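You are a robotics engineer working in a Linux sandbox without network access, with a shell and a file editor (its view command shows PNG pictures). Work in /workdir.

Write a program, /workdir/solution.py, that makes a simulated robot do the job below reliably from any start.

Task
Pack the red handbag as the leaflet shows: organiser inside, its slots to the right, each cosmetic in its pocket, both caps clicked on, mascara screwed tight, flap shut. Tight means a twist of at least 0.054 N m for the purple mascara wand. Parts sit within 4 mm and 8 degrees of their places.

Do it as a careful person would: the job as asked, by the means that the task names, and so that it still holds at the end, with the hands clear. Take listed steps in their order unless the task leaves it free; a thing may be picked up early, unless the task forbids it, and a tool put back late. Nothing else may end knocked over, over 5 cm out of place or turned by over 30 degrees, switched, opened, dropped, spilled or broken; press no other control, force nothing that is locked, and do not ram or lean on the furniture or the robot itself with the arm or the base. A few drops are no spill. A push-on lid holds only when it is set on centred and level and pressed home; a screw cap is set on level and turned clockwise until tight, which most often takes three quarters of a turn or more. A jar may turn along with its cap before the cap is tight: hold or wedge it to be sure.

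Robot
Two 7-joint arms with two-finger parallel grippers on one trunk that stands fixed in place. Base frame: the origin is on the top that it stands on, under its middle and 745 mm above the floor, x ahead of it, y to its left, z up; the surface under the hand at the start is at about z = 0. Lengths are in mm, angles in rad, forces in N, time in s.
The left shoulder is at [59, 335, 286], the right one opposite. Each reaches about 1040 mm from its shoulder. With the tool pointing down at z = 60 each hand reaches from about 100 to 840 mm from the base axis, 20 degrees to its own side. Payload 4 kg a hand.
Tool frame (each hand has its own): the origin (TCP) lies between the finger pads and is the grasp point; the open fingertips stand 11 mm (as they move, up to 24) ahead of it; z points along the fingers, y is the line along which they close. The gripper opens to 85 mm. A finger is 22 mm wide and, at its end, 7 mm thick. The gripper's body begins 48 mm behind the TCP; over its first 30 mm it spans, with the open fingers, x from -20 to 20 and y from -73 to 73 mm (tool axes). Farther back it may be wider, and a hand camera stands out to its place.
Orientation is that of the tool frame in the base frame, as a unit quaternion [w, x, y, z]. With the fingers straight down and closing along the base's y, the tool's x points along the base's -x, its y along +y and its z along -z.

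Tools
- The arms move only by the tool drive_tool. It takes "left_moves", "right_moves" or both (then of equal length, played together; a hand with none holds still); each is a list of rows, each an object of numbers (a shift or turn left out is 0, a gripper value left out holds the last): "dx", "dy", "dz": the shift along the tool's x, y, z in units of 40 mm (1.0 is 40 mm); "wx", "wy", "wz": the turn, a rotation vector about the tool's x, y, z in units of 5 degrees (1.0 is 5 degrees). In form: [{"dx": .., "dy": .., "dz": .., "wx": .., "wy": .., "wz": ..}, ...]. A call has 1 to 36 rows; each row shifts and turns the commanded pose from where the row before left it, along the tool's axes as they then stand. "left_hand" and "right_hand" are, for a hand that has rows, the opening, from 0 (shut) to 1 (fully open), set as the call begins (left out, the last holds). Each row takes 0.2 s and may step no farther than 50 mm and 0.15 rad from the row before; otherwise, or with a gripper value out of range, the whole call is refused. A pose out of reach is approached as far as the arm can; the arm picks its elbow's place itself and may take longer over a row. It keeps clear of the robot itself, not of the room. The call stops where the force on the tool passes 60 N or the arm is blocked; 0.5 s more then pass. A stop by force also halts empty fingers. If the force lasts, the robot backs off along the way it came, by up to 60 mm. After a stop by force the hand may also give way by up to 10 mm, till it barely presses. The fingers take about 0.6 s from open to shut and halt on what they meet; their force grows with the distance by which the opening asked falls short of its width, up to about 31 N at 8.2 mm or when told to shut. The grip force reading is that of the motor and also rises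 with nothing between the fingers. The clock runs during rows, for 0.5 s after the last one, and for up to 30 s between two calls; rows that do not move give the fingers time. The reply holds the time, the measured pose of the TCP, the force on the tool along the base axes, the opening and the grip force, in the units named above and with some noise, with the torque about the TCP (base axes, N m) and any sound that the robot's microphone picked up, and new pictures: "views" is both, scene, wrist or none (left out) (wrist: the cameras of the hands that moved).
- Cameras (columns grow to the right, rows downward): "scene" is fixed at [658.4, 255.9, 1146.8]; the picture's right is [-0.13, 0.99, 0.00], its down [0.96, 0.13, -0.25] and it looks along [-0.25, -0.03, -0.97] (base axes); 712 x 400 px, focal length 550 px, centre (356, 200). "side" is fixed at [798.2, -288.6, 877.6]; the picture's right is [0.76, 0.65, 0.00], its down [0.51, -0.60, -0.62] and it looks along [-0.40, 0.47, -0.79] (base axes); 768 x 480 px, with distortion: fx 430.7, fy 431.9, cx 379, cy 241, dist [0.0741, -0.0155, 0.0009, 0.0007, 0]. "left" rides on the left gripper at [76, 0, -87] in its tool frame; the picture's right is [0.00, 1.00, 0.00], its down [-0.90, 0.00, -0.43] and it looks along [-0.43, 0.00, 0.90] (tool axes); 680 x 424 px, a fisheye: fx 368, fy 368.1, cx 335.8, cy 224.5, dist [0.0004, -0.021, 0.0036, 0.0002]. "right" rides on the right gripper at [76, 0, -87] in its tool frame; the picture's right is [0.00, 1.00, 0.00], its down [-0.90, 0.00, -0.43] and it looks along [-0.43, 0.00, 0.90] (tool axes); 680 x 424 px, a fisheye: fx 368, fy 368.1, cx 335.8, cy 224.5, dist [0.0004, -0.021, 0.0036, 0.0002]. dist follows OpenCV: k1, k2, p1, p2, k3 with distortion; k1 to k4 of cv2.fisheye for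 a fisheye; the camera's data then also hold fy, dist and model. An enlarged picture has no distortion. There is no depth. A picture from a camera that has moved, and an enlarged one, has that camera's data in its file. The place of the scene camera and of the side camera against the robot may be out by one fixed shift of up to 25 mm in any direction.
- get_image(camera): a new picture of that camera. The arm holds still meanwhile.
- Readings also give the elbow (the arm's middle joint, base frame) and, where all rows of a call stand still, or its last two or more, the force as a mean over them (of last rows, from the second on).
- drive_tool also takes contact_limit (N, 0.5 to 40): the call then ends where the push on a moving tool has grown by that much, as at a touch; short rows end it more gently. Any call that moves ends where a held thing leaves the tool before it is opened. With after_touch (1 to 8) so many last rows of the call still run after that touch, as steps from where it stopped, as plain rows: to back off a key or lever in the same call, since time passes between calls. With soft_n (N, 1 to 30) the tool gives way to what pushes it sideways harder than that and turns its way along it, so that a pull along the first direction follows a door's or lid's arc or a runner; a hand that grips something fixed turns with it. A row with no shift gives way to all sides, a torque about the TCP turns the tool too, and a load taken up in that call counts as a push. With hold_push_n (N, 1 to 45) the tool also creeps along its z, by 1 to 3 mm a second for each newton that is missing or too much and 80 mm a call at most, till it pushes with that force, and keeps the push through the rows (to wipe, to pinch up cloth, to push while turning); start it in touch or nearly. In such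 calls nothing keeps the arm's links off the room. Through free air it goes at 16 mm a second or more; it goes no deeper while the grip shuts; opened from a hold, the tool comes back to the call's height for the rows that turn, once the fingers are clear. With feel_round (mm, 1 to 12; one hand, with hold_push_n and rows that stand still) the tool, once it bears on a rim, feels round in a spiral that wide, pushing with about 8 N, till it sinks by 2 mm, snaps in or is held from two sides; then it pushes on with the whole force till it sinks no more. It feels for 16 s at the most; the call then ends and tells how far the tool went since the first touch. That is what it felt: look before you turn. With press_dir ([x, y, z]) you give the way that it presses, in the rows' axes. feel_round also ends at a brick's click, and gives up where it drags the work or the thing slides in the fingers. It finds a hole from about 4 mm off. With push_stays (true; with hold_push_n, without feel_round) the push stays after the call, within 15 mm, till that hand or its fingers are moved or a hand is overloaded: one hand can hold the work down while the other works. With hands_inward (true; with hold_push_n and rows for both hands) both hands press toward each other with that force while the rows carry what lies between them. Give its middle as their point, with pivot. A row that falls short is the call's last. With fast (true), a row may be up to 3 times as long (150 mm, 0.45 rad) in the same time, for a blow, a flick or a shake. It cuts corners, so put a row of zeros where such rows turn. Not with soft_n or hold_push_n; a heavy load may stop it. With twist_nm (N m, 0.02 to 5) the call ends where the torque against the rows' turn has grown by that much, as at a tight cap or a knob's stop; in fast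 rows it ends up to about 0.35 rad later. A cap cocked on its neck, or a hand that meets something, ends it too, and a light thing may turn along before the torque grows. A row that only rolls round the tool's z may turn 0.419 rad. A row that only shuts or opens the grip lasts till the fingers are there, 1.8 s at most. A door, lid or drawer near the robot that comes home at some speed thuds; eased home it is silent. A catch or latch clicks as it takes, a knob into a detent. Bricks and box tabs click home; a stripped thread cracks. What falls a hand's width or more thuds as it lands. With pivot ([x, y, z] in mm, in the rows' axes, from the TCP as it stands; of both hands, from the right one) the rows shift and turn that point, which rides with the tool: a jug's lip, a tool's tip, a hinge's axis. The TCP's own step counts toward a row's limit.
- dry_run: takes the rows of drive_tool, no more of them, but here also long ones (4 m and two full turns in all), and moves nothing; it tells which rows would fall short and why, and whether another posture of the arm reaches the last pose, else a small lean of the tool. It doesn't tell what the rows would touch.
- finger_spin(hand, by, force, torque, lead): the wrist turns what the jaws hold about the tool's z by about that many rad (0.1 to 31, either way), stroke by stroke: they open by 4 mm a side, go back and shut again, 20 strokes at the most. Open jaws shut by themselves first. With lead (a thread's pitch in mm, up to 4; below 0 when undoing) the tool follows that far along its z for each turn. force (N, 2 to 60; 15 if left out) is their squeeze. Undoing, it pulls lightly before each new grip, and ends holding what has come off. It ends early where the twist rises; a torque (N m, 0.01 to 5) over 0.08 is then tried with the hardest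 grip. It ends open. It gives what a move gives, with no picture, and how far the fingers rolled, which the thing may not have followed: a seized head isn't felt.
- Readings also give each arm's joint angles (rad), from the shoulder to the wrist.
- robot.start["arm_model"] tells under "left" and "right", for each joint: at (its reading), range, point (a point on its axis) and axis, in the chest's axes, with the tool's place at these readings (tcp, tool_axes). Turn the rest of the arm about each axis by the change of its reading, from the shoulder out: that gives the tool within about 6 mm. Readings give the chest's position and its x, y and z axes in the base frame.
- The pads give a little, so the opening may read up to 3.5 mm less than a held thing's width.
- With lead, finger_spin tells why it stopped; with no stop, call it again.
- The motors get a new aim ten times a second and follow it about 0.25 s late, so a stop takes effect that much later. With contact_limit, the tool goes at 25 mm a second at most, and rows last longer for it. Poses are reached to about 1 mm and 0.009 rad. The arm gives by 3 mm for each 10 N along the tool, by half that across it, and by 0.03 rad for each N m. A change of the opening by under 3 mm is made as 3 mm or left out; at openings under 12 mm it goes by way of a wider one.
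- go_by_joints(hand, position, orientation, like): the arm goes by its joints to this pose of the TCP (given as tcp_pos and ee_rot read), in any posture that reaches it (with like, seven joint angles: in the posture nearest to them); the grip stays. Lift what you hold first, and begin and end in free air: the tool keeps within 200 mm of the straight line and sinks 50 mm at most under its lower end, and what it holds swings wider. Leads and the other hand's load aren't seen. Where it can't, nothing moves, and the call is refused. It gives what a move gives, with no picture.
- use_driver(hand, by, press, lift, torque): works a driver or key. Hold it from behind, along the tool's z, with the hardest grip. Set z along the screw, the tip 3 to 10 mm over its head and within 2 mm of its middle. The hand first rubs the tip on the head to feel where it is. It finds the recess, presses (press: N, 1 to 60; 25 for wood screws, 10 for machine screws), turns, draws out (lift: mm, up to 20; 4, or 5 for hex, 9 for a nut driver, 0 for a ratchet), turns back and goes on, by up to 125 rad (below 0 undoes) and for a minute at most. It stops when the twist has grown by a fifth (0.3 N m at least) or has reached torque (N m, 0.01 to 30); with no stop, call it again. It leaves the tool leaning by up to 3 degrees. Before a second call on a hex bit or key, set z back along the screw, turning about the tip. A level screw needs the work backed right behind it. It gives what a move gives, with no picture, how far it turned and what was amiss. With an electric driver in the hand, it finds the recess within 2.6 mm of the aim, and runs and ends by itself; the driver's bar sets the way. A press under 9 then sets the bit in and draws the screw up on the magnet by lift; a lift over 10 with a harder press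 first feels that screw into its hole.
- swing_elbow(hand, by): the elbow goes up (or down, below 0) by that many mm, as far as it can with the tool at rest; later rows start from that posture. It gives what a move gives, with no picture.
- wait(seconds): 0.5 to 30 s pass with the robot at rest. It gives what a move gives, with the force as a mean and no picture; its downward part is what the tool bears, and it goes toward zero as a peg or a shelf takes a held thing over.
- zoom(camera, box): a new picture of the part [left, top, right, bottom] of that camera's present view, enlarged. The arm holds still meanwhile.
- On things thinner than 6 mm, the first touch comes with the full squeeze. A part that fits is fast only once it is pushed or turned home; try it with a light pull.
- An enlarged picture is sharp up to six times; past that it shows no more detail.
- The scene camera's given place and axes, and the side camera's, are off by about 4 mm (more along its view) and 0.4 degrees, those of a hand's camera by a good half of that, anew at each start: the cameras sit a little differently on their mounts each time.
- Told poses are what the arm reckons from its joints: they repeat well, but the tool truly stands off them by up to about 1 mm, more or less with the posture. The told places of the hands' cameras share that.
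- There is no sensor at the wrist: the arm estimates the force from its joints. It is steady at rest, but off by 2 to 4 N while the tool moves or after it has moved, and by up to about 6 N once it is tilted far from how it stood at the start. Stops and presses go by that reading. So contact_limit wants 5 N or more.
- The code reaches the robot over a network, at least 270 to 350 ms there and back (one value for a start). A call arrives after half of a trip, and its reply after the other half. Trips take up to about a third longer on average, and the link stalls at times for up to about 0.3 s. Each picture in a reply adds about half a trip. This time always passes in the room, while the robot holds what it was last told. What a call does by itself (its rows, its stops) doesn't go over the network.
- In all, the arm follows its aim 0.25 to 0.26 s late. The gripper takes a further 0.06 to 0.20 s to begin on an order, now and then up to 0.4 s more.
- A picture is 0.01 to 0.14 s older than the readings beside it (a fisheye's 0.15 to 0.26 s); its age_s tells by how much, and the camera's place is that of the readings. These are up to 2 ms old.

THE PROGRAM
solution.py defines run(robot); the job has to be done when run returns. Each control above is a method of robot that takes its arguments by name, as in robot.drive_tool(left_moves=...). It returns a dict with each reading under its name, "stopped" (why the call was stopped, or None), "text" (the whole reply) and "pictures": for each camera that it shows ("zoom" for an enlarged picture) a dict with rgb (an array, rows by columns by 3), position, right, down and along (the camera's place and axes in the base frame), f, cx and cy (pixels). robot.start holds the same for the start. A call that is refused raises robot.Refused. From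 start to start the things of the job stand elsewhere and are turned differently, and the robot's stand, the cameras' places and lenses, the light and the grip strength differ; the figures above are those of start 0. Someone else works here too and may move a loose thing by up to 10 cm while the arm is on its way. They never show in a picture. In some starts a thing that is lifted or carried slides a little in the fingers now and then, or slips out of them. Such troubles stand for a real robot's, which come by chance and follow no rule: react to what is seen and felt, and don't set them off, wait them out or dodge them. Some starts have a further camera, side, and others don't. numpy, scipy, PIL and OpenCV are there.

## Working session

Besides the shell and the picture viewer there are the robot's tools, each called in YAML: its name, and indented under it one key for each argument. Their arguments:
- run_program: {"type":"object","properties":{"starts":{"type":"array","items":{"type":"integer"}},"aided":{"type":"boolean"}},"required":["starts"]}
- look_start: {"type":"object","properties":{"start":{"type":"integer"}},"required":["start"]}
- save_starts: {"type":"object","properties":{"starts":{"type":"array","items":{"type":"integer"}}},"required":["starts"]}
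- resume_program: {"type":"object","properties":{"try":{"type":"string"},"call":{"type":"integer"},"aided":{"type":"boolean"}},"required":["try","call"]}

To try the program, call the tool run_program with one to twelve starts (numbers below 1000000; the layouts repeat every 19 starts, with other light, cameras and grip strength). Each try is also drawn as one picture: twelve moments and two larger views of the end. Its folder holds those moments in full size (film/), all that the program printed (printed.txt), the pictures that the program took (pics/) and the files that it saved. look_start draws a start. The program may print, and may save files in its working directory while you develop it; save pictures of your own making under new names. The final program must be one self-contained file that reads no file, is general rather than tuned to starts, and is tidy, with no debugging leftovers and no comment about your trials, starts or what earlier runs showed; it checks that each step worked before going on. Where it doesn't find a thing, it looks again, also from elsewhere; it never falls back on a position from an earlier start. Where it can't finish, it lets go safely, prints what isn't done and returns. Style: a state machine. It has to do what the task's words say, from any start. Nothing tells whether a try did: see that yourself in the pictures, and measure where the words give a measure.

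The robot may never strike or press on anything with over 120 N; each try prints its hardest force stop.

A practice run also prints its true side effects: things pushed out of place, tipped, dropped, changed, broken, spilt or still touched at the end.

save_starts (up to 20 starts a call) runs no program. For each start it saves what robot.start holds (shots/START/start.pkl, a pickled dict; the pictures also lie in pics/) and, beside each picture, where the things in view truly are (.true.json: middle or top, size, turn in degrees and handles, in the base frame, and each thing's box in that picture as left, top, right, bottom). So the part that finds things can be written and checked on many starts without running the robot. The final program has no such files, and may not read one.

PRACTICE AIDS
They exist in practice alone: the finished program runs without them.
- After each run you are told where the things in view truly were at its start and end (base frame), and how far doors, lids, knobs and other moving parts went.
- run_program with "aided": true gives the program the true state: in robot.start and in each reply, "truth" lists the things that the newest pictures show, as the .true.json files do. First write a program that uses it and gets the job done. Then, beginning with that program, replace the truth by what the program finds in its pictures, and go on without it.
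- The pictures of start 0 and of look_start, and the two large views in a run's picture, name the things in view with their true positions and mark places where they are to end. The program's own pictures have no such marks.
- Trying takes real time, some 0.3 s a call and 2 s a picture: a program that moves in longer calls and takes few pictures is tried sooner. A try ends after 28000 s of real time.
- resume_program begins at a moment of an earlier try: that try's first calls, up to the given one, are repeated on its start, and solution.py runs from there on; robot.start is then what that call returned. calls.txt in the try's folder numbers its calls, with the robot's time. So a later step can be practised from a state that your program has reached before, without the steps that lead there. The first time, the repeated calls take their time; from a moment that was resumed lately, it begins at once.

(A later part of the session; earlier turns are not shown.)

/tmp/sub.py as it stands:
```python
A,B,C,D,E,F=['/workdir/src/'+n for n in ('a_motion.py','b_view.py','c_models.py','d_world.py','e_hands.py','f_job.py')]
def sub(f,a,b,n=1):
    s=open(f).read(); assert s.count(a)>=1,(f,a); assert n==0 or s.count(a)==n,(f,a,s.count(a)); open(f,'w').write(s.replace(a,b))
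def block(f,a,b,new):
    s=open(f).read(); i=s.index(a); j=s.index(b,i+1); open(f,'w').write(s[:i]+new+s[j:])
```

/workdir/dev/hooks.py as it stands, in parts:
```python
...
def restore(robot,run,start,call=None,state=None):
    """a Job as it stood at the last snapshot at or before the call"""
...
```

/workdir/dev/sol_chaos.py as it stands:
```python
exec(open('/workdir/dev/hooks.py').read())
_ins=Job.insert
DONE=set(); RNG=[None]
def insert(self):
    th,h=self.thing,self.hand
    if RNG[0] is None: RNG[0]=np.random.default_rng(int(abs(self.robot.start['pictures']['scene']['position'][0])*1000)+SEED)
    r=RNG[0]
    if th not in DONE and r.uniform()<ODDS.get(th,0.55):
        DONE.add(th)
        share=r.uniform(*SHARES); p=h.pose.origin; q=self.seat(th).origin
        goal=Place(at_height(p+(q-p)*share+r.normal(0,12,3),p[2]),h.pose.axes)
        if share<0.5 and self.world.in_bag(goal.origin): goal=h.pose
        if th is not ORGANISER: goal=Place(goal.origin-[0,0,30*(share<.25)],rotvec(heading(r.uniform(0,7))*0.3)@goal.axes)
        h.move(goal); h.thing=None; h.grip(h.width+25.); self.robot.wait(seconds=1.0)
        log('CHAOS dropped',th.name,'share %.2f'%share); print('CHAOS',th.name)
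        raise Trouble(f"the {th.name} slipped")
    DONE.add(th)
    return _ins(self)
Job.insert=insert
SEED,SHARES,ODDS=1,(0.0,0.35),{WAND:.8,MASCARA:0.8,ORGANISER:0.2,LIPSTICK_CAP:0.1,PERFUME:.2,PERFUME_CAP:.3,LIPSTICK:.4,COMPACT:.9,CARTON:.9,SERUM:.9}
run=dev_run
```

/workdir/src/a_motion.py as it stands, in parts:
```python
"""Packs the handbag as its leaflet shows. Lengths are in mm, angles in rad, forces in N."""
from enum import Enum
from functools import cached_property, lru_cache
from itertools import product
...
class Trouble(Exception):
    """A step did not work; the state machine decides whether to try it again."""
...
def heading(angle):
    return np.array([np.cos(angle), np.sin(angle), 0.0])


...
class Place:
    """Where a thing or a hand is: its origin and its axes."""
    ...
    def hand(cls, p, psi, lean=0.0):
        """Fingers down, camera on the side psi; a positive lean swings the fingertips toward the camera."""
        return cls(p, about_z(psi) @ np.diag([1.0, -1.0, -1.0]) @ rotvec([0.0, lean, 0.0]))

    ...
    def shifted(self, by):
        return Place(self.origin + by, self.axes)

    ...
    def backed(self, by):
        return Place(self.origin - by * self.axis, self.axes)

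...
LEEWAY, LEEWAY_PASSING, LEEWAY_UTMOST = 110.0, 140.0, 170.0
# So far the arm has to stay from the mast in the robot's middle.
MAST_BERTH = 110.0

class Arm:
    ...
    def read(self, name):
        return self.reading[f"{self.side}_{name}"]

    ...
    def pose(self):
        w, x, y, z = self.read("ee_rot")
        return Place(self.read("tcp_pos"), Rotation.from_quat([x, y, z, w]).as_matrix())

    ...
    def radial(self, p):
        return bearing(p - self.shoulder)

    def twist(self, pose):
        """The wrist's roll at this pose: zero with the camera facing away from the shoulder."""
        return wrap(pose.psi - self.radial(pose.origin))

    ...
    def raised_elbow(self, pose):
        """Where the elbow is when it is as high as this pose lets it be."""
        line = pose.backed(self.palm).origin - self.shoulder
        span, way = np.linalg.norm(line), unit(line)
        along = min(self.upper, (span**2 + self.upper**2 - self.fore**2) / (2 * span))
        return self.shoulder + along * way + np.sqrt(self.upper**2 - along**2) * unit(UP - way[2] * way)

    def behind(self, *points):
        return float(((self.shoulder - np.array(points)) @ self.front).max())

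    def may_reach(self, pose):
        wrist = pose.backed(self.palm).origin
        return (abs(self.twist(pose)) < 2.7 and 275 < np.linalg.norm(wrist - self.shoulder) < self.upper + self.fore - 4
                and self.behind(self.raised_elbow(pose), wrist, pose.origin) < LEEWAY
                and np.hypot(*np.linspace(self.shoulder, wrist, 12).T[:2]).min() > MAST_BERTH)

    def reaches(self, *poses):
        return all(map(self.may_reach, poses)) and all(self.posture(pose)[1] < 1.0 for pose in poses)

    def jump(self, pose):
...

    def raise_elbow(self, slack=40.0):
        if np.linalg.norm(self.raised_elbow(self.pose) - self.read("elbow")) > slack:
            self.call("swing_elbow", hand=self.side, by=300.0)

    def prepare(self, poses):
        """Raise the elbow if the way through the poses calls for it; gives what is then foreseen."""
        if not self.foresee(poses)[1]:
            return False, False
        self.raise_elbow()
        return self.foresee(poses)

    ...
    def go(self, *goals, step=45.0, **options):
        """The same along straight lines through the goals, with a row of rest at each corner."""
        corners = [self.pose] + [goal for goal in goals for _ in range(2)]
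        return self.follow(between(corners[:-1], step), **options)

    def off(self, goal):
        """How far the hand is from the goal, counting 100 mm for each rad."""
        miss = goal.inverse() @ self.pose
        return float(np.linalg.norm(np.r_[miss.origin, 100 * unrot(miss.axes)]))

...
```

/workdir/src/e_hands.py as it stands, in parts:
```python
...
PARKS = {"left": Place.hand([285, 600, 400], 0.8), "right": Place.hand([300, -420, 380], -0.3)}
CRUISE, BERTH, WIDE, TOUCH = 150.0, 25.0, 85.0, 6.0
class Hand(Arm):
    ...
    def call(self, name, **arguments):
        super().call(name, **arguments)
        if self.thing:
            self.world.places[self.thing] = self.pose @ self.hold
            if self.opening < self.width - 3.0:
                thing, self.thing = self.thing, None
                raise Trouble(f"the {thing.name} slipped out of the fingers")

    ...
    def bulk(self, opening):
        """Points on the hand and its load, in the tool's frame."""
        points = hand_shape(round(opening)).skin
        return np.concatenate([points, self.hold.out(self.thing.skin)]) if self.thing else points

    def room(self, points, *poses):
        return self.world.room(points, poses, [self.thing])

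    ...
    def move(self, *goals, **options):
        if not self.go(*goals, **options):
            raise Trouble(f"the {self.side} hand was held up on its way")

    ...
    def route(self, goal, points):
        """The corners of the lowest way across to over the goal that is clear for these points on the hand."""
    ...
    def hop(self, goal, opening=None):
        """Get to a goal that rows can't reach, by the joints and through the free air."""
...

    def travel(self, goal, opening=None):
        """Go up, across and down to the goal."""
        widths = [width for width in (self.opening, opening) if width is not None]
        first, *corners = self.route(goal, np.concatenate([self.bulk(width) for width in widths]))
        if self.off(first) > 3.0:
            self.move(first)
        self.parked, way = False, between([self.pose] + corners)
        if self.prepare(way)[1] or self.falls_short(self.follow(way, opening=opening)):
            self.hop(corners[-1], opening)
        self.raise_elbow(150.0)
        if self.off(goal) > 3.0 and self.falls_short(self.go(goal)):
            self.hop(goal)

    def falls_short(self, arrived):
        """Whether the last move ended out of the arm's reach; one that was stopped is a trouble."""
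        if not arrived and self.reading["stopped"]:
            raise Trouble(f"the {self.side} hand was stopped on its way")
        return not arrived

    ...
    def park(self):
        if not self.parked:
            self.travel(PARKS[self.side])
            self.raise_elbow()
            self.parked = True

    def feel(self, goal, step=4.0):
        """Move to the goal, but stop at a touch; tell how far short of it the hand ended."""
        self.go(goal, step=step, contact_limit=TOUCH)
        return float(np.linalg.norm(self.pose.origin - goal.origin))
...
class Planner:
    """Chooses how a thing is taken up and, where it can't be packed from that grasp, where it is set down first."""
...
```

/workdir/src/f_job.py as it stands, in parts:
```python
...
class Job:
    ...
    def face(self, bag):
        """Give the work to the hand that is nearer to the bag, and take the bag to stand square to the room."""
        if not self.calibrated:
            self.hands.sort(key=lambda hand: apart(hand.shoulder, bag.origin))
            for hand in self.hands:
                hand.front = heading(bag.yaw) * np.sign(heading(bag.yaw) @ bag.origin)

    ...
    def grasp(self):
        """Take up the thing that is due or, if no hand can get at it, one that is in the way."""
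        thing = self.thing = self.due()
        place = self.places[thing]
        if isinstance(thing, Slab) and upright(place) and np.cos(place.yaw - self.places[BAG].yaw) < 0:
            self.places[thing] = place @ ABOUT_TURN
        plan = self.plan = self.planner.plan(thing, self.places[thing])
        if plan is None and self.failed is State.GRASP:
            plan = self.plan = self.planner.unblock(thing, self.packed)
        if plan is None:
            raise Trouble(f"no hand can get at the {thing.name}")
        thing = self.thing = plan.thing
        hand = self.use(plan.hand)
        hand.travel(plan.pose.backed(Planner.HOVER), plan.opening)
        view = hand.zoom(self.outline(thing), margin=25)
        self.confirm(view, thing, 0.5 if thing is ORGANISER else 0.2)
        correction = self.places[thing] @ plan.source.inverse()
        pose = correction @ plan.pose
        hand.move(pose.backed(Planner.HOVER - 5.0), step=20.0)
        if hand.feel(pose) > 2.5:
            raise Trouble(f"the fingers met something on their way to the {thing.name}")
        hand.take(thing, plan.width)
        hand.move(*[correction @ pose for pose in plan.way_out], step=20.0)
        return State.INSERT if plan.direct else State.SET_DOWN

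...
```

```bash
cd /workdir && python3 - <<'E'
exec(open('/tmp/sub.py').read())
sub(A,'''# So far the arm has to stay from the mast in the robot's middle.
MAST_BERTH = 110.0''','''# How the mast in the robot's middle leans back, and how far the arm has to stay from it.
MAST_LEAN, MAST_BERTH = 0.1, 95.0''')
block(A,'    def may_reach(self, pose):','    def reaches','''    def may_reach(self, pose):
        wrist = pose.backed(self.palm).origin
        if abs(self.twist(pose)) > 2.7 or not 275 < np.linalg.norm(wrist - self.shoulder) < self.upper + self.fore - 4:
            return False
        elbow = self.raised_elbow(pose)
        x, y, z = np.linspace([self.shoulder, elbow, wrist], [elbow, wrist, pose.origin], 8).T
        return self.behind(elbow, wrist, pose.origin) < LEEWAY and np.hypot(x + MAST_LEAN * z, y).min() > MAST_BERTH

''')
block(A,'    def raise_elbow(self','    def prepare','''    def sag(self):
        """How far the elbow is from where it is highest."""
        return float(np.linalg.norm(self.raised_elbow(self.pose) - self.read("elbow")))

    def raise_elbow(self, slack=40.0):
        if self.sag() > slack:
            self.call("swing_elbow", hand=self.side, by=300.0)

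''')
sub(E,'''    def travel(self, goal, opening=None):''','''    def rise(self, top):
        """Go straight up to this pose or, where the arm can't, up to one nearer to its shoulder."""
        if self.off(top) > 3.0 and self.falls_short(self.go(top)):
            inward = -70.0 * heading(self.radial(top.origin))
            way = [self.pose, self.pose.shifted(inward), top.shifted(inward)]
            if self.world.room(self.bulk(self.opening), way, [self.thing, self.world.trunk]) < 1.0:
                raise Trouble(f"the {self.side} hand has no room to rise")
            self.move(*way[1:])

    def travel(self, goal, opening=None):''')
sub(E,'''        if self.off(first) > 3.0:
            self.move(first)
''','''        self.rise(first)
''')
sub(E,'''            self.raise_elbow()
            self.parked = True
''','''            self.raise_elbow()
            self.parked = True
            if self.sag() > 80.0:
                with suppress(Refusal):
                    self.hop(PARKS[self.side])
''')
sub(A,'from enum import Enum\n','from contextlib import suppress\nfrom enum import Enum\n')
sub(F,'''        hand.move(pose.backed(Planner.HOVER - 5.0), step=20.0)
''','''        hand.move(pose.backed(30.0), step=5.0, contact_limit=2.5 * TOUCH)
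''')
E
python3 /tmp/why.py 53 113 perfume | sort -k2 -n | grep "ok True"; grep -n "def hop" -A14 src/e_hands.py
```

```text
r 3.22 [152. 251.  32.] [ 0.25  0.34 -0.91] may True True True behind -8 mast 60 room 2.0 2.5 ok True 4.62
r 4.42 [161. 252.  32.] [ 0.25  0.34 -0.91] may True True True behind -14 mast 67 room 2.0 8.6 ok True 4.92
r 4.68 [143. 251.  31.] [-0.01  0.34 -0.94] may True True True behind -52 mast 125 room 2.0 8.6 ok True 7.18
94:    def hop(self, goal, opening=None):
95-        """Get to a goal that rows can't reach, by the joints and through the free air."""
96-        self.go(self.aloft(self.pose))
97-        try:
98-            self.jump(self.aloft(goal))
99-        except Refusal:  # An upper arm that has rolled over can only be righted where it stands upright.
100-            near = Place.hand(at_height(self.shoulder + 300.0 * heading(self.radial(self.pose.origin)), 360.0), self.pose.psi)
101-            self.move(near)
102-            self.jump(near)
103-            self.jump(self.aloft(goal))
104-        self.move(goal, opening=opening)
105-
106-    def rise(self, top):
107-        """Go straight up to this pose or, where the arm can't, up to one nearer to its shoulder."""
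108-        if self.off(top) > 3.0 and self.falls_short(self.go(top)):
```

```bash
cd /workdir && cat > solution.py <<'E'
exec(open('/workdir/dev/hooks.py').read())
def run(robot):
    J=restore(robot,53,113,61); J.face(J.places[BAG]); h=J.hand; L=J.hands[0]
    try:
        h.travel(Place.hand([270,0,200],-1.5)); print(h.pose.origin)
        print(L.read('joint angles'),L.sag()); L.parked=False; L.park(); print(L.read('joint angles'),L.sag(),L.pose.origin)
    except Trouble as e: print(e)
    print(open('log.txt').read()[:2500])
E
```

```text
(no output)
```

resume_program:
  try: "053_start113"
  call: 61
  aided: true

```text
start 113: the program ran to its end; ended at 200 s after 15 calls; force stops 0; side effects: bag perfume is still touched; picture: runs/054_start113/film.png
truly, at the start (base frame, mm): red handbag middle [360.0, 290.0, 80.0], turned 90.0 degrees; beige organiser middle [255.0, 32.0, 72.0], turned 90.0 degrees; gold lipstick middle [473.0, -105.0, 36.0], turned -103.0 degrees; purple mascara middle [375.0, 30.0, 41.0], turned 90.0 degrees; teal perfume spray middle [145.0, 258.0, 11.0], turned -88.0 degrees; orange serum bottle middle [420.0, 490.0, 69.0], turned 90.0 degrees; pink highlighter carton middle [310.0, 510.0, 46.0], turned 90.0 degrees; black blusher compact middle [310.0, 590.0, 40.0], turned 90.0 degrees; gold lipstick cap middle [528.0, -51.0, 10.0], turned -160.0 degrees; purple mascara wand middle [455.0, 30.0, 70.0], turned 90.0 degrees; teal perfume cap middle [455.0, 100.0, 35.0], turned 90.0 degrees; red handbag flap middle [250.0, 290.0, 163.0], turned to 172.0 degrees (shut 0.0, open 172.0); steel wand stand middle [455.0, 30.0, 49.0], turned 90.0 degrees; white work board middle [350.0, 290.0, 11.0],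 turned 90.0 degrees
truly, at the end (base frame, mm): red handbag middle [360.0, 290.0, 80.0], turned 90.0 degrees; beige organiser middle [360.0, 291.0, 78.0], turned 90.0 degrees; gold lipstick middle [473.0, -105.0, 36.0], turned -103.0 degrees; purple mascara middle [375.0, 30.0, 41.0], turned 90.0 degrees; teal perfume spray middle [270.0, 0.0, 178.0], turned 4.0 degrees; orange serum bottle middle [420.0, 490.0, 69.0], turned 90.0 degrees; pink highlighter carton middle [310.0, 510.0, 46.0], turned 90.0 degrees; black blusher compact middle [310.0, 590.0, 40.0], turned 90.0 degrees; gold lipstick cap middle [528.0, -51.0, 10.0], turned -160.0 degrees; purple mascara wand middle [455.0, 30.0, 70.0], turned 90.0 degrees; teal perfume cap middle [455.0, 100.0, 35.0], turned 90.0 degrees; steel wand stand middle [455.0, 30.0, 49.0], turned 90.0 degrees; red handbag flap middle [250.0, 290.0, 163.0], turned to 172.0 degrees (shut 0.0, open 172.0); white work board middle [350.0, 290.0, 11.0], turned 90.0 degrees; handbag leaflet middle [29.0, 620.0, 133.0], turned 82.0 degrees
truly, parts that move: red handbag flap turns from 0 (shut) to 172 (open) degrees: 172 at the start, 172 to 172 on the way, 172 at the end
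[269.4   0.2 199.9]
[-3.04, -0.251, -1.791, 1.449, -0.25, 1.632, 0.424] 102.51617430382043
[-0.918, 0.094, -0.038, 1.459, 0.0, 1.595, 0.084] 6.137218335101142 [285.1 600.2 400.8]
 #62 drive r 4  [145.3, 253.2, 185.7] F [0.8, 1.4, 0.5] op 22.3 E [135, -120, 642]  right hand out of reach, approached as far as the arm can: row 1 (row 1: the arm would meet the other arm; short by 31.0 mm and 0.0 rad) t 163.8
 #63 drive r 7  [135.7, 183.3, 287.4] F [1.0, 3.8, -0.8] op 22.3 E [110, -216, 688]   t 166.0
    NEAR robot -4
 #64 drive r 35  [153.9, 231.3, 289.6] F [1.4, 2.2, -0.2] op 22.3 E [120, -169, 670]  right hand out of reach, approached as far as the arm can: row 2 (row 2: the arm would meet the other arm; short by 10.0 mm and 0.052 rad) t 167.5
 #65 drive r 3  [153.6, 230.8, 360.7] F [-1.1, 0.7, 0.2] op 22.3 E [117, -182, 676]   t 168.9
    NEAR robot -25
 #66 drive r 8  [110.6, -37.8, 359.2] F [0.1, 3.0, -1.6] op 22.3 E [59, -346, 706]   t 171.8
 #67 go_by r 0  [110.7, -37.2, 359.9] F [-0.8, 3.4, -1.7] op 22.3 E [59, -346, 706]   t 173.2
 #68 go_by r 0  [269.8, 0.3, 360.2] F [-2.7, 3.0, -1.6] op 22.3 E [107, -266, 699]   t 185.8
 #69 drive r 3  [270.2, -0.5, 288.5] F [0.3, 2.6, -0.8] op 22.3 E [114, -256, 696]   t 187.2
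 #70 drive r 3  [269.4, 0.2, 199.9] F [1.6, 2.0, 0.8] op 22.3 E [135, -224, 686]   t 188.7
 #71 drive l 2  [284.9, 599.9, 399.5] F [0.3, 0.3, 0.5] op 85.3 E [176, 307, 690]   t 189.9
 #72 swing l 0 {'by': 300.0} [284.9, 599.9, 399.6] F [0.2, 0.3, 0.5] op 85.3 E [176, 307, 690]  left hand out of reach, approached as far as the arm can: row 1 t 191.0
 #73 drive l 2  [284.9, 599.9, 399.6] F [0.2, 0.4, 0.5] op 85.3 E [176, 307, 690]   t 192.2
 #74 go_by l 0  [285.2, 599.8, 399.4] F [0.9, -0.1, 0.5] op 85.3 E [78, 362, 705]   t 198.8
 #75 drive l 2  [285.1, 600.2, 400.8] F [1.5, -1.4, 0.4] op 85.3 E [80, 365, 705]   t 200.0
```

```bash
cd /workdir && python3 - <<'E'
exec(open('/tmp/sub.py').read())
block(E,'    def rise(self, top):','    def travel','''    def draw_in(self, top):
        """Go up nearer to the shoulder, where the arm can't go straight up to this pose."""
        inward = -70.0 * heading(self.radial(top.origin))
        way = [self.pose, self.pose.shifted(inward), top.shifted(inward)]
        if self.world.room(self.bulk(self.opening), way, [self.thing, self.world.trunk]) < 1.0:
            raise Trouble(f"the {self.side} hand has no room to rise")
        self.move(*way[1:])

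''')
block(E,'    def travel(self, goal','        self.parked, way','''    def travel(self, goal, opening=None):
        """Go up, across and down to the goal."""
        points = np.concatenate([self.bulk(width) for width in (self.opening, opening) if width is not None])
        first, *corners = self.route(goal, points)
        while self.off(first) > 3.0 and self.falls_short(self.go(first)):
            self.draw_in(first)
            first, *corners = self.route(goal, points)
''')
E
sed -n '/def travel/,/def falls_short/p' src/e_hands.py; cp dev/sol_chaos.py solution.py
```

```text
    def travel(self, goal, opening=None):
        """Go up, across and down to the goal."""
        points = np.concatenate([self.bulk(width) for width in (self.opening, opening) if width is not None])
        first, *corners = self.route(goal, points)
        while self.off(first) > 3.0 and self.falls_short(self.go(first)):
            self.draw_in(first)
            first, *corners = self.route(goal, points)
        self.parked, way = False, between([self.pose] + corners)
        if self.prepare(way)[1] or self.falls_short(self.follow(way, opening=opening)):
            self.hop(corners[-1], opening)
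        self.raise_elbow(150.0)
        if self.off(goal) > 3.0 and self.falls_short(self.go(goal)):
            self.hop(goal)

    def falls_short(self, arrived):
```

run_program:
  starts: [96,3,4,109,113,132]
  aided: true

```text
start 96: the program ran to its end; ended at 1304 s after 643 calls; force stops 0; side effects: none; picture: runs/055_start96/film.png
truly, at the start (base frame, mm): red handbag middle [374.0, 303.0, 80.0], turned 89.0 degrees; beige organiser middle [263.0, 48.0, 72.0], turned 89.0 degrees; gold lipstick middle [381.0, -27.0, 46.0], turned 89.0 degrees; purple mascara middle [383.0, 43.0, 41.0], turned 89.0 degrees; teal perfume spray middle [385.0, 113.0, 50.0], turned 89.0 degrees; orange serum bottle middle [439.0, 502.0, 69.0], turned 89.0 degrees; pink highlighter carton middle [329.0, 524.0, 46.0], turned 89.0 degrees; black blusher compact middle [331.0, 604.0, 40.0], turned 89.0 degrees; gold lipstick cap middle [461.0, -29.0, 31.0], turned 89.0 degrees; purple mascara wand middle [463.0, 41.0, 70.0], turned 89.0 degrees; teal perfume cap middle [464.0, 111.0, 35.0], turned 89.0 degrees; red handbag flap middle [264.0, 306.0, 163.0], turned to 172.0 degrees (shut 0.0, open 172.0); steel wand stand middle [463.0, 41.0, 49.0], turned 89.0 degrees; white work board middle [364.0, 303.0, 11.0], turned 89.0 degrees
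truly, at the end (base frame, mm): red handbag middle [375.0, 303.0, 80.0], turned 88.0 degrees; beige organiser middle [375.0, 302.0, 78.0], turned 89.0 degrees; gold lipstick middle [373.0, 206.0, 71.0], turned 124.0 degrees; purple mascara middle [375.0, 239.0, 66.0], turned -96.0 degrees; teal perfume spray middle [375.0, 271.0, 75.0], turned 100.0 degrees; orange serum bottle middle [361.0, 467.0, 36.0], turned 92.0 degrees; pink highlighter carton middle [378.0, 372.0, 71.0], turned 88.0 degrees; black blusher compact middle [378.0, 403.0, 65.0], turned -91.0 degrees; gold lipstick cap middle [373.0, 206.0, 90.0], turned 104.0 degrees; purple mascara wand middle [375.0, 239.0, 91.0], turned -165.0 degrees; teal perfume cap middle [375.0, 271.0, 108.0], turned 88.0 degrees; red handbag flap middle [265.0, 307.0, 163.0], turned to 172.0 degrees (shut 0.0, open 172.0); handbag leaflet middle [3.0, 657.0, 133.0], turned 100.0 degrees
truly, parts that move: red handbag flap turns from 0 (shut) to 172 (open) degrees: 172 at the start, 172 to 172 on the way, 172 at the end
CHAOS perfume
insert: the perfume slipped
grasp: the mascara slipped out of the fingers
CHAOS mascara
insert: the mascara slipped
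CHAOS blusher compact
insert: the blusher compact slipped
set_down: the blusher compact slipped out of the fingers
CHAOS highlighter carton
insert: the highlighter carton slipped
CHAOS serum
insert: the serum slipped
grasp: no hand can get at the serum
grasp: no hand can get at the serum
grasp: no hand can get at the serum
grasp: no hand can get at the serum
grasp: no hand can get at the serum
grasp: no hand can get at the serum
grasp: no hand can get at the serum
Not done: serum, flap.

start 3: the program ran to its end; ended at 1339 s after 660 calls; force stops 0; side effects: none; picture: runs/055_start3/film.png
truly, at the start (base frame, mm): red handbag middle [346.0, 328.0, 80.0], turned 88.0 degrees; beige organiser middle [232.0, 74.0, 72.0], turned 88.0 degrees; gold lipstick middle [417.0, -65.0, 36.0], turned -6.0 degrees; purple mascara middle [351.0, 68.0, 41.0], turned 88.0 degrees; teal perfume spray middle [354.0, 137.0, 50.0], turned 88.0 degrees; orange serum bottle middle [413.0, 526.0, 69.0], turned 88.0 degrees; pink highlighter carton middle [304.0, 550.0, 46.0], turned 88.0 degrees; black blusher compact middle [307.0, 630.0, 40.0], turned 88.0 degrees; gold lipstick cap middle [429.0, -5.0, 31.0], turned 88.0 degrees; purple mascara wand middle [431.0, 65.0, 70.0], turned 88.0 degrees; teal perfume cap middle [434.0, 135.0, 35.0], turned 88.0 degrees; steel wand stand middle [431.0, 65.0, 49.0], turned 88.0 degrees; red handbag flap middle [236.0, 332.0, 163.0], turned to 172.0 degrees (shut 0.0, open 172.0); white work board middle [336.0, 328.0, 11.0], turned 88.0 degrees
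truly, at the end (base frame, mm): red handbag middle [342.0, 328.0, 80.0], turned 86.0 degrees; beige organiser middle [342.0, 327.0, 78.0], turned 86.0 degrees; gold lipstick middle [336.0, 231.0, 71.0], turned 31.0 degrees; purple mascara middle [338.0, 264.0, 66.0], turned -51.0 degrees; teal perfume spray middle [341.0, 297.0, 75.0], turned -17.0 degrees; orange serum bottle middle [344.0, 361.0, 82.0], turned -49.0 degrees; pink highlighter carton middle [347.0, 396.0, 71.0], turned 86.0 degrees; black blusher compact middle [349.0, 428.0, 65.0], turned -94.0 degrees; gold lipstick cap middle [336.0, 231.0, 90.0], turned 103.0 degrees; purple mascara wand middle [338.0, 264.0, 91.0], turned -93.0 degrees; teal perfume cap middle [341.0, 297.0, 108.0], turned 91.0 degrees; red handbag flap middle [232.0, 335.0, 163.0], turned to 172.0 degrees (shut 0.0, open 172.0); handbag leaflet middle [-34.0, 636.0, 133.0], turned 103.0 degrees
truly, parts that move: red handbag flap turns from 0 (shut) to 172 (open) degrees: 172 at the start, 172 to 172 on the way, 172 at the end
CHAOS perfume
insert: the perfume slipped
CHAOS mascara
insert: the mascara slipped
CHAOS perfume cap
insert: the perfume cap slipped
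CHAOS mascara wand
insert: the mascara wand slipped
CHAOS blusher compact
insert: the blusher compact slipped
set_down: go_by_joints was refused: it found no way there; nothing moved
set_down: go_by_joints was refused: it found no way there; nothing moved
set_down: go_by_joints was refused: it found no way there; nothing moved
CHAOS highlighter carton
insert: the highlighter carton slipped
CHAOS serum
insert: the serum slipped
shut: no hand can get behind the flap
latch: the flap is not down
shut: no hand can get behind the flap
latch: the flap is not down
shut: no hand can get behind the flap
latch: the flap is not down
shut: no hand can get behind the flap
latch: the flap is not down
Not done: flap.

start 4: the program ran to its end; ended at 1436 s after 681 calls; force stops 0; side effects: none; picture: runs/055_start4/film.png
truly, at the start (base frame, mm): red handbag middle [343.0, 327.0, 80.0], turned 88.0 degrees; beige organiser middle [230.0, 73.0, 72.0], turned 88.0 degrees; gold lipstick middle [546.0, 50.0, 9.0], turned 87.0 degrees; purple mascara middle [350.0, 67.0, 41.0], turned 88.0 degrees; teal perfume spray middle [352.0, 137.0, 50.0], turned 88.0 degrees; orange serum bottle middle [410.0, 525.0, 69.0], turned 88.0 degrees; pink highlighter carton middle [301.0, 549.0, 46.0], turned 88.0 degrees; black blusher compact middle [303.0, 629.0, 40.0], turned 88.0 degrees; gold lipstick cap middle [530.0, -73.0, 10.0], turned -127.0 degrees; purple mascara wand middle [430.0, 64.0, 70.0], turned 88.0 degrees; teal perfume cap middle [432.0, 134.0, 35.0], turned 88.0 degrees; red handbag flap middle [233.0, 331.0, 163.0], turned to 172.0 degrees (shut 0.0, open 172.0); steel wand stand middle [430.0, 64.0, 49.0], turned 88.0 degrees; white work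 board middle [333.0, 328.0, 11.0], turned 88.0 degrees
truly, at the end (base frame, mm): red handbag middle [344.0, 328.0, 80.0], turned 88.0 degrees; beige organiser middle [344.0, 328.0, 78.0], turned 88.0 degrees; gold lipstick middle [341.0, 232.0, 71.0], turned 122.0 degrees; purple mascara middle [342.0, 265.0, 66.0], turned 66.0 degrees; teal perfume spray middle [344.0, 297.0, 75.0], turned 88.0 degrees; orange serum bottle middle [346.0, 362.0, 82.0], turned -126.0 degrees; pink highlighter carton middle [347.0, 397.0, 71.0], turned -93.0 degrees; black blusher compact middle [349.0, 429.0, 65.0], turned 88.0 degrees; gold lipstick cap middle [341.0, 232.0, 90.0], turned -24.0 degrees; purple mascara wand middle [342.0, 265.0, 91.0], turned -42.0 degrees; teal perfume cap middle [344.0, 297.0, 108.0], turned 87.0 degrees; red handbag flap middle [365.0, 327.0, 126.0], turned to -0.0 degrees (shut 0.0, open 172.0)
truly, parts that move: red handbag flap turns from 0 (shut) to 172 (open) degrees: 172 at the start, -0 to 172 on the way, -0 at the end
CHAOS organiser
insert: the organiser slipped
CHAOS mascara
insert: the mascara slipped
CHAOS mascara wand
insert: the mascara wand slipped
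CHAOS blusher compact
insert: the blusher compact slipped
CHAOS highlighter carton
insert: the highlighter carton slipped
CHAOS serum
insert: the serum slipped
The handbag is packed and shut.

start 109: the program ran to its end; ended at 718 s after 350 calls; force stops 0; side effects: none; picture: runs/055_start109/film.png
truly, at the start (base frame, mm): red handbag middle [376.0, 329.0, 80.0], turned 89.0 degrees; beige organiser middle [267.0, 73.0, 72.0], turned 89.0 degrees; gold lipstick middle [385.0, -1.0, 46.0], turned 89.0 degrees; purple mascara middle [387.0, 69.0, 41.0], turned 89.0 degrees; teal perfume spray middle [492.0, -70.0, 40.0], turned 2.0 degrees; orange serum bottle middle [439.0, 528.0, 69.0], turned 89.0 degrees; pink highlighter carton middle [329.0, 550.0, 46.0], turned 89.0 degrees; black blusher compact middle [330.0, 630.0, 40.0], turned 89.0 degrees; gold lipstick cap middle [465.0, -2.0, 31.0], turned 89.0 degrees; purple mascara wand middle [467.0, 68.0, 70.0], turned 89.0 degrees; teal perfume cap middle [468.0, 138.0, 35.0], turned 89.0 degrees; red handbag flap middle [266.0, 331.0, 163.0], turned to 172.0 degrees (shut 0.0, open 172.0); white work board middle [366.0, 329.0, 11.0], turned 89.0 degrees; steel wand stand middle [467.0, 68.0, 49.0], turned 89.0 degrees
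truly, at the end (base frame, mm): red handbag middle [376.0, 329.0, 80.0], turned 89.0 degrees; beige organiser middle [377.0, 328.0, 78.0], turned 89.0 degrees; gold lipstick middle [376.0, 232.0, 71.0], turned -50.0 degrees; purple mascara middle [376.0, 264.0, 66.0], turned 101.0 degrees; teal perfume spray middle [377.0, 298.0, 75.0], turned 6.0 degrees; orange serum bottle middle [439.0, 528.0, 69.0], turned 89.0 degrees; pink highlighter carton middle [329.0, 550.0, 46.0], turned 89.0 degrees; black blusher compact middle [330.0, 630.0, 40.0], turned 89.0 degrees; gold lipstick cap middle [376.0, 232.0, 90.0], turned 104.0 degrees; purple mascara wand middle [412.0, 148.0, 30.0], turned 81.0 degrees; teal perfume cap middle [378.0, 297.0, 109.0], turned 24.0 degrees; red handbag flap middle [266.0, 331.0, 163.0], turned to 172.0 degrees (shut 0.0, open 172.0); handbag leaflet middle [14.0, 658.0, 133.0], turned 102.0 degrees
truly, parts that move: red handbag flap turns from 0 (shut) to 172 (open) degrees: 172 at the start, 172 to 172 on the way, 172 at the end
CHAOS lipstick
insert: the lipstick slipped
CHAOS perfume cap
insert: the perfume cap slipped
CHAOS mascara wand
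insert: the mascara wand slipped
grasp: no hand can get at the mascara wand
grasp: no hand can get at the mascara wand
grasp: no hand can get at the mascara wand
grasp: no hand can get at the mascara wand
grasp: no hand can get at the mascara wand
grasp: no hand can get at the mascara wand
grasp: no hand can get at the mascara wand
Not done: mascara wand, blusher compact, highlighter carton, serum, flap.

start 113: the program ran to its end; ended at 1458 s after 707 calls; force stops 0; side effects: none; picture: runs/055_start113/film.png
truly, at the start (base frame, mm): red handbag middle [360.0, 290.0, 80.0], turned 90.0 degrees; beige organiser middle [255.0, 32.0, 72.0], turned 90.0 degrees; gold lipstick middle [473.0, -105.0, 36.0], turned -103.0 degrees; purple mascara middle [375.0, 30.0, 41.0], turned 90.0 degrees; teal perfume spray middle [145.0, 258.0, 11.0], turned -88.0 degrees; orange serum bottle middle [420.0, 490.0, 69.0], turned 90.0 degrees; pink highlighter carton middle [310.0, 510.0, 46.0], turned 90.0 degrees; black blusher compact middle [310.0, 590.0, 40.0], turned 90.0 degrees; gold lipstick cap middle [528.0, -51.0, 10.0], turned -160.0 degrees; purple mascara wand middle [455.0, 30.0, 70.0], turned 90.0 degrees; teal perfume cap middle [455.0, 100.0, 35.0], turned 90.0 degrees; red handbag flap middle [250.0, 290.0, 163.0], turned to 172.0 degrees (shut 0.0, open 172.0); steel wand stand middle [455.0, 30.0, 49.0], turned 90.0 degrees; white work board middle [350.0, 290.0, 11.0], turned 90.0 degrees
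truly, at the end (base frame, mm): red handbag middle [352.0, 293.0, 80.0], turned 87.0 degrees; beige organiser middle [354.0, 293.0, 78.0], turned 87.0 degrees; gold lipstick middle [348.0, 198.0, 71.0], turned -81.0 degrees; purple mascara middle [351.0, 229.0, 66.0], turned -130.0 degrees; teal perfume spray middle [352.0, 262.0, 75.0], turned 134.0 degrees; orange serum bottle middle [355.0, 327.0, 82.0], turned -167.0 degrees; pink highlighter carton middle [358.0, 362.0, 71.0], turned 88.0 degrees; black blusher compact middle [359.0, 394.0, 65.0], turned -93.0 degrees; gold lipstick cap middle [348.0, 198.0, 90.0], turned -13.0 degrees; purple mascara wand middle [351.0, 229.0, 91.0], turned 121.0 degrees; teal perfume cap middle [352.0, 262.0, 108.0], turned 121.0 degrees; handbag leaflet middle [29.0, 620.0, 133.0], turned 82.0 degrees; red handbag flap middle [373.0, 292.0, 126.0], turned to -0.0 degrees (shut 0.0, open 172.0)
truly, parts that move: red handbag flap turns from 0 (shut) to 172 (open) degrees: 172 at the start, -0 to 172 on the way, -0 at the end
grasp: the perfume slipped out of the fingers
CHAOS mascara
insert: the mascara slipped
CHAOS perfume cap
insert: the perfume cap slipped
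CHAOS mascara wand
insert: the mascara wand slipped
CHAOS blusher compact
insert: the blusher compact slipped
CHAOS highlighter carton
insert: the highlighter carton slipped
CHAOS serum
insert: the serum slipped
The handbag is packed and shut.

start 132: the program ran to its end; ended at 1337 s after 607 calls; force stops 0; side effects: none; picture: runs/055_start132/film.png
truly, at the start (base frame, mm): red handbag middle [360.0, 290.0, 80.0], turned 90.0 degrees; beige organiser middle [255.0, 32.0, 72.0], turned 90.0 degrees; gold lipstick middle [473.0, -105.0, 36.0], turned -103.0 degrees; purple mascara middle [375.0, 30.0, 41.0], turned 90.0 degrees; teal perfume spray middle [145.0, 258.0, 11.0], turned -88.0 degrees; orange serum bottle middle [420.0, 490.0, 69.0], turned 90.0 degrees; pink highlighter carton middle [310.0, 510.0, 46.0], turned 90.0 degrees; black blusher compact middle [310.0, 590.0, 40.0], turned 90.0 degrees; gold lipstick cap middle [528.0, -51.0, 10.0], turned -160.0 degrees; purple mascara wand middle [455.0, 30.0, 70.0], turned 90.0 degrees; teal perfume cap middle [455.0, 100.0, 35.0], turned 90.0 degrees; steel wand stand middle [455.0, 30.0, 49.0], turned 90.0 degrees; red handbag flap middle [250.0, 290.0, 163.0], turned to 172.0 degrees (shut 0.0, open 172.0); white work board middle [350.0, 290.0, 11.0], turned 90.0 degrees
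truly, at the end (base frame, mm): red handbag middle [360.0, 290.0, 80.0], turned 90.0 degrees; beige organiser middle [361.0, 291.0, 78.0], turned 90.0 degrees; gold lipstick middle [361.0, 195.0, 71.0], turned -80.0 degrees; purple mascara middle [361.0, 228.0, 66.0], turned 58.0 degrees; teal perfume spray middle [361.0, 260.0, 75.0], turned -145.0 degrees; orange serum bottle middle [420.0, 490.0, 69.0], turned 90.0 degrees; pink highlighter carton middle [310.0, 507.0, 47.0], turned 90.0 degrees; black blusher compact middle [333.0, 527.0, 52.0], turned 75.0 degrees; gold lipstick cap middle [361.0, 195.0, 91.0], turned -78.0 degrees; purple mascara wand middle [361.0, 228.0, 91.0], turned 157.0 degrees; teal perfume cap middle [361.0, 260.0, 108.0], turned -9.0 degrees; red handbag flap middle [250.0, 290.0, 163.0], turned to 172.0 degrees (shut 0.0, open 172.0); handbag leaflet middle [29.0, 620.0, 133.0], turned 82.0 degrees
truly, parts that move: red handbag flap turns from 0 (shut) to 172 (open) degrees: 172 at the start, 172 to 172 on the way, 172 at the end
grasp: the organiser slipped out of the fingers
CHAOS mascara
insert: the mascara slipped
set_down: the mascara slipped out of the fingers
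CHAOS perfume cap
insert: the perfume cap slipped
grasp: the lipstick cap slipped out of the fingers
CHAOS mascara wand
insert: the mascara wand slipped
CHAOS blusher compact
insert: the blusher compact slipped
find: the blusher compact is not where it seemed to be
find: the blusher compact is not where it seemed to be
find: the blusher compact is not where it seemed to be
grasp: no hand can get at the blusher compact
grasp: no hand can get at the blusher compact
grasp: no hand can get at the blusher compact
find: the blusher compact is not where it seemed to be
Not done: blusher compact, highlighter carton, serum, flap.
```

```bash
cd /workdir; ls; wc -l src/*.py; cat /tmp/sub.py; cat /tmp/t.sh
```

```text
dev
my
old
pics
runs
shots
show_truth.py
solution.py
src
start0
   321 src/a_motion.py
   190 src/b_view.py
   207 src/c_models.py
   298 src/d_world.py
   383 src/e_hands.py
   570 src/f_job.py
  1969 total
A,B,C,D,E,F=['/workdir/src/'+n for n in ('a_motion.py','b_view.py','c_models.py','d_world.py','e_hands.py','f_job.py')]
def sub(f,a,b,n=1):
    s=open(f).read(); assert s.count(a)>=1,(f,a); assert n==0 or s.count(a)==n,(f,a,s.count(a)); open(f,'w').write(s.replace(a,b))
def block(f,a,b,new):
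    s=open(f).read(); i=s.index(a); j=s.index(b,i+1); open(f,'w').write(s[:i]+new+s[j:])
#!/bin/bash
# usage: t.sh run start pattern before after [nth]
f=/workdir/runs/$(printf %03d $1)_start$2/log.txt
n=$(grep -n -- "$3" $f | sed -n "${6:-1}p" | cut -d: -f1)
sed -n "$((n-$4>1?n-$4:1)),$((n+$5))p" $f | sed 's/stopped in row.*force on the tool changed.*t \([0-9.]*\)$/TOUCH t \1/; s/ ([0-9.]*s)$//' | cut -c1-${W:-210}
```

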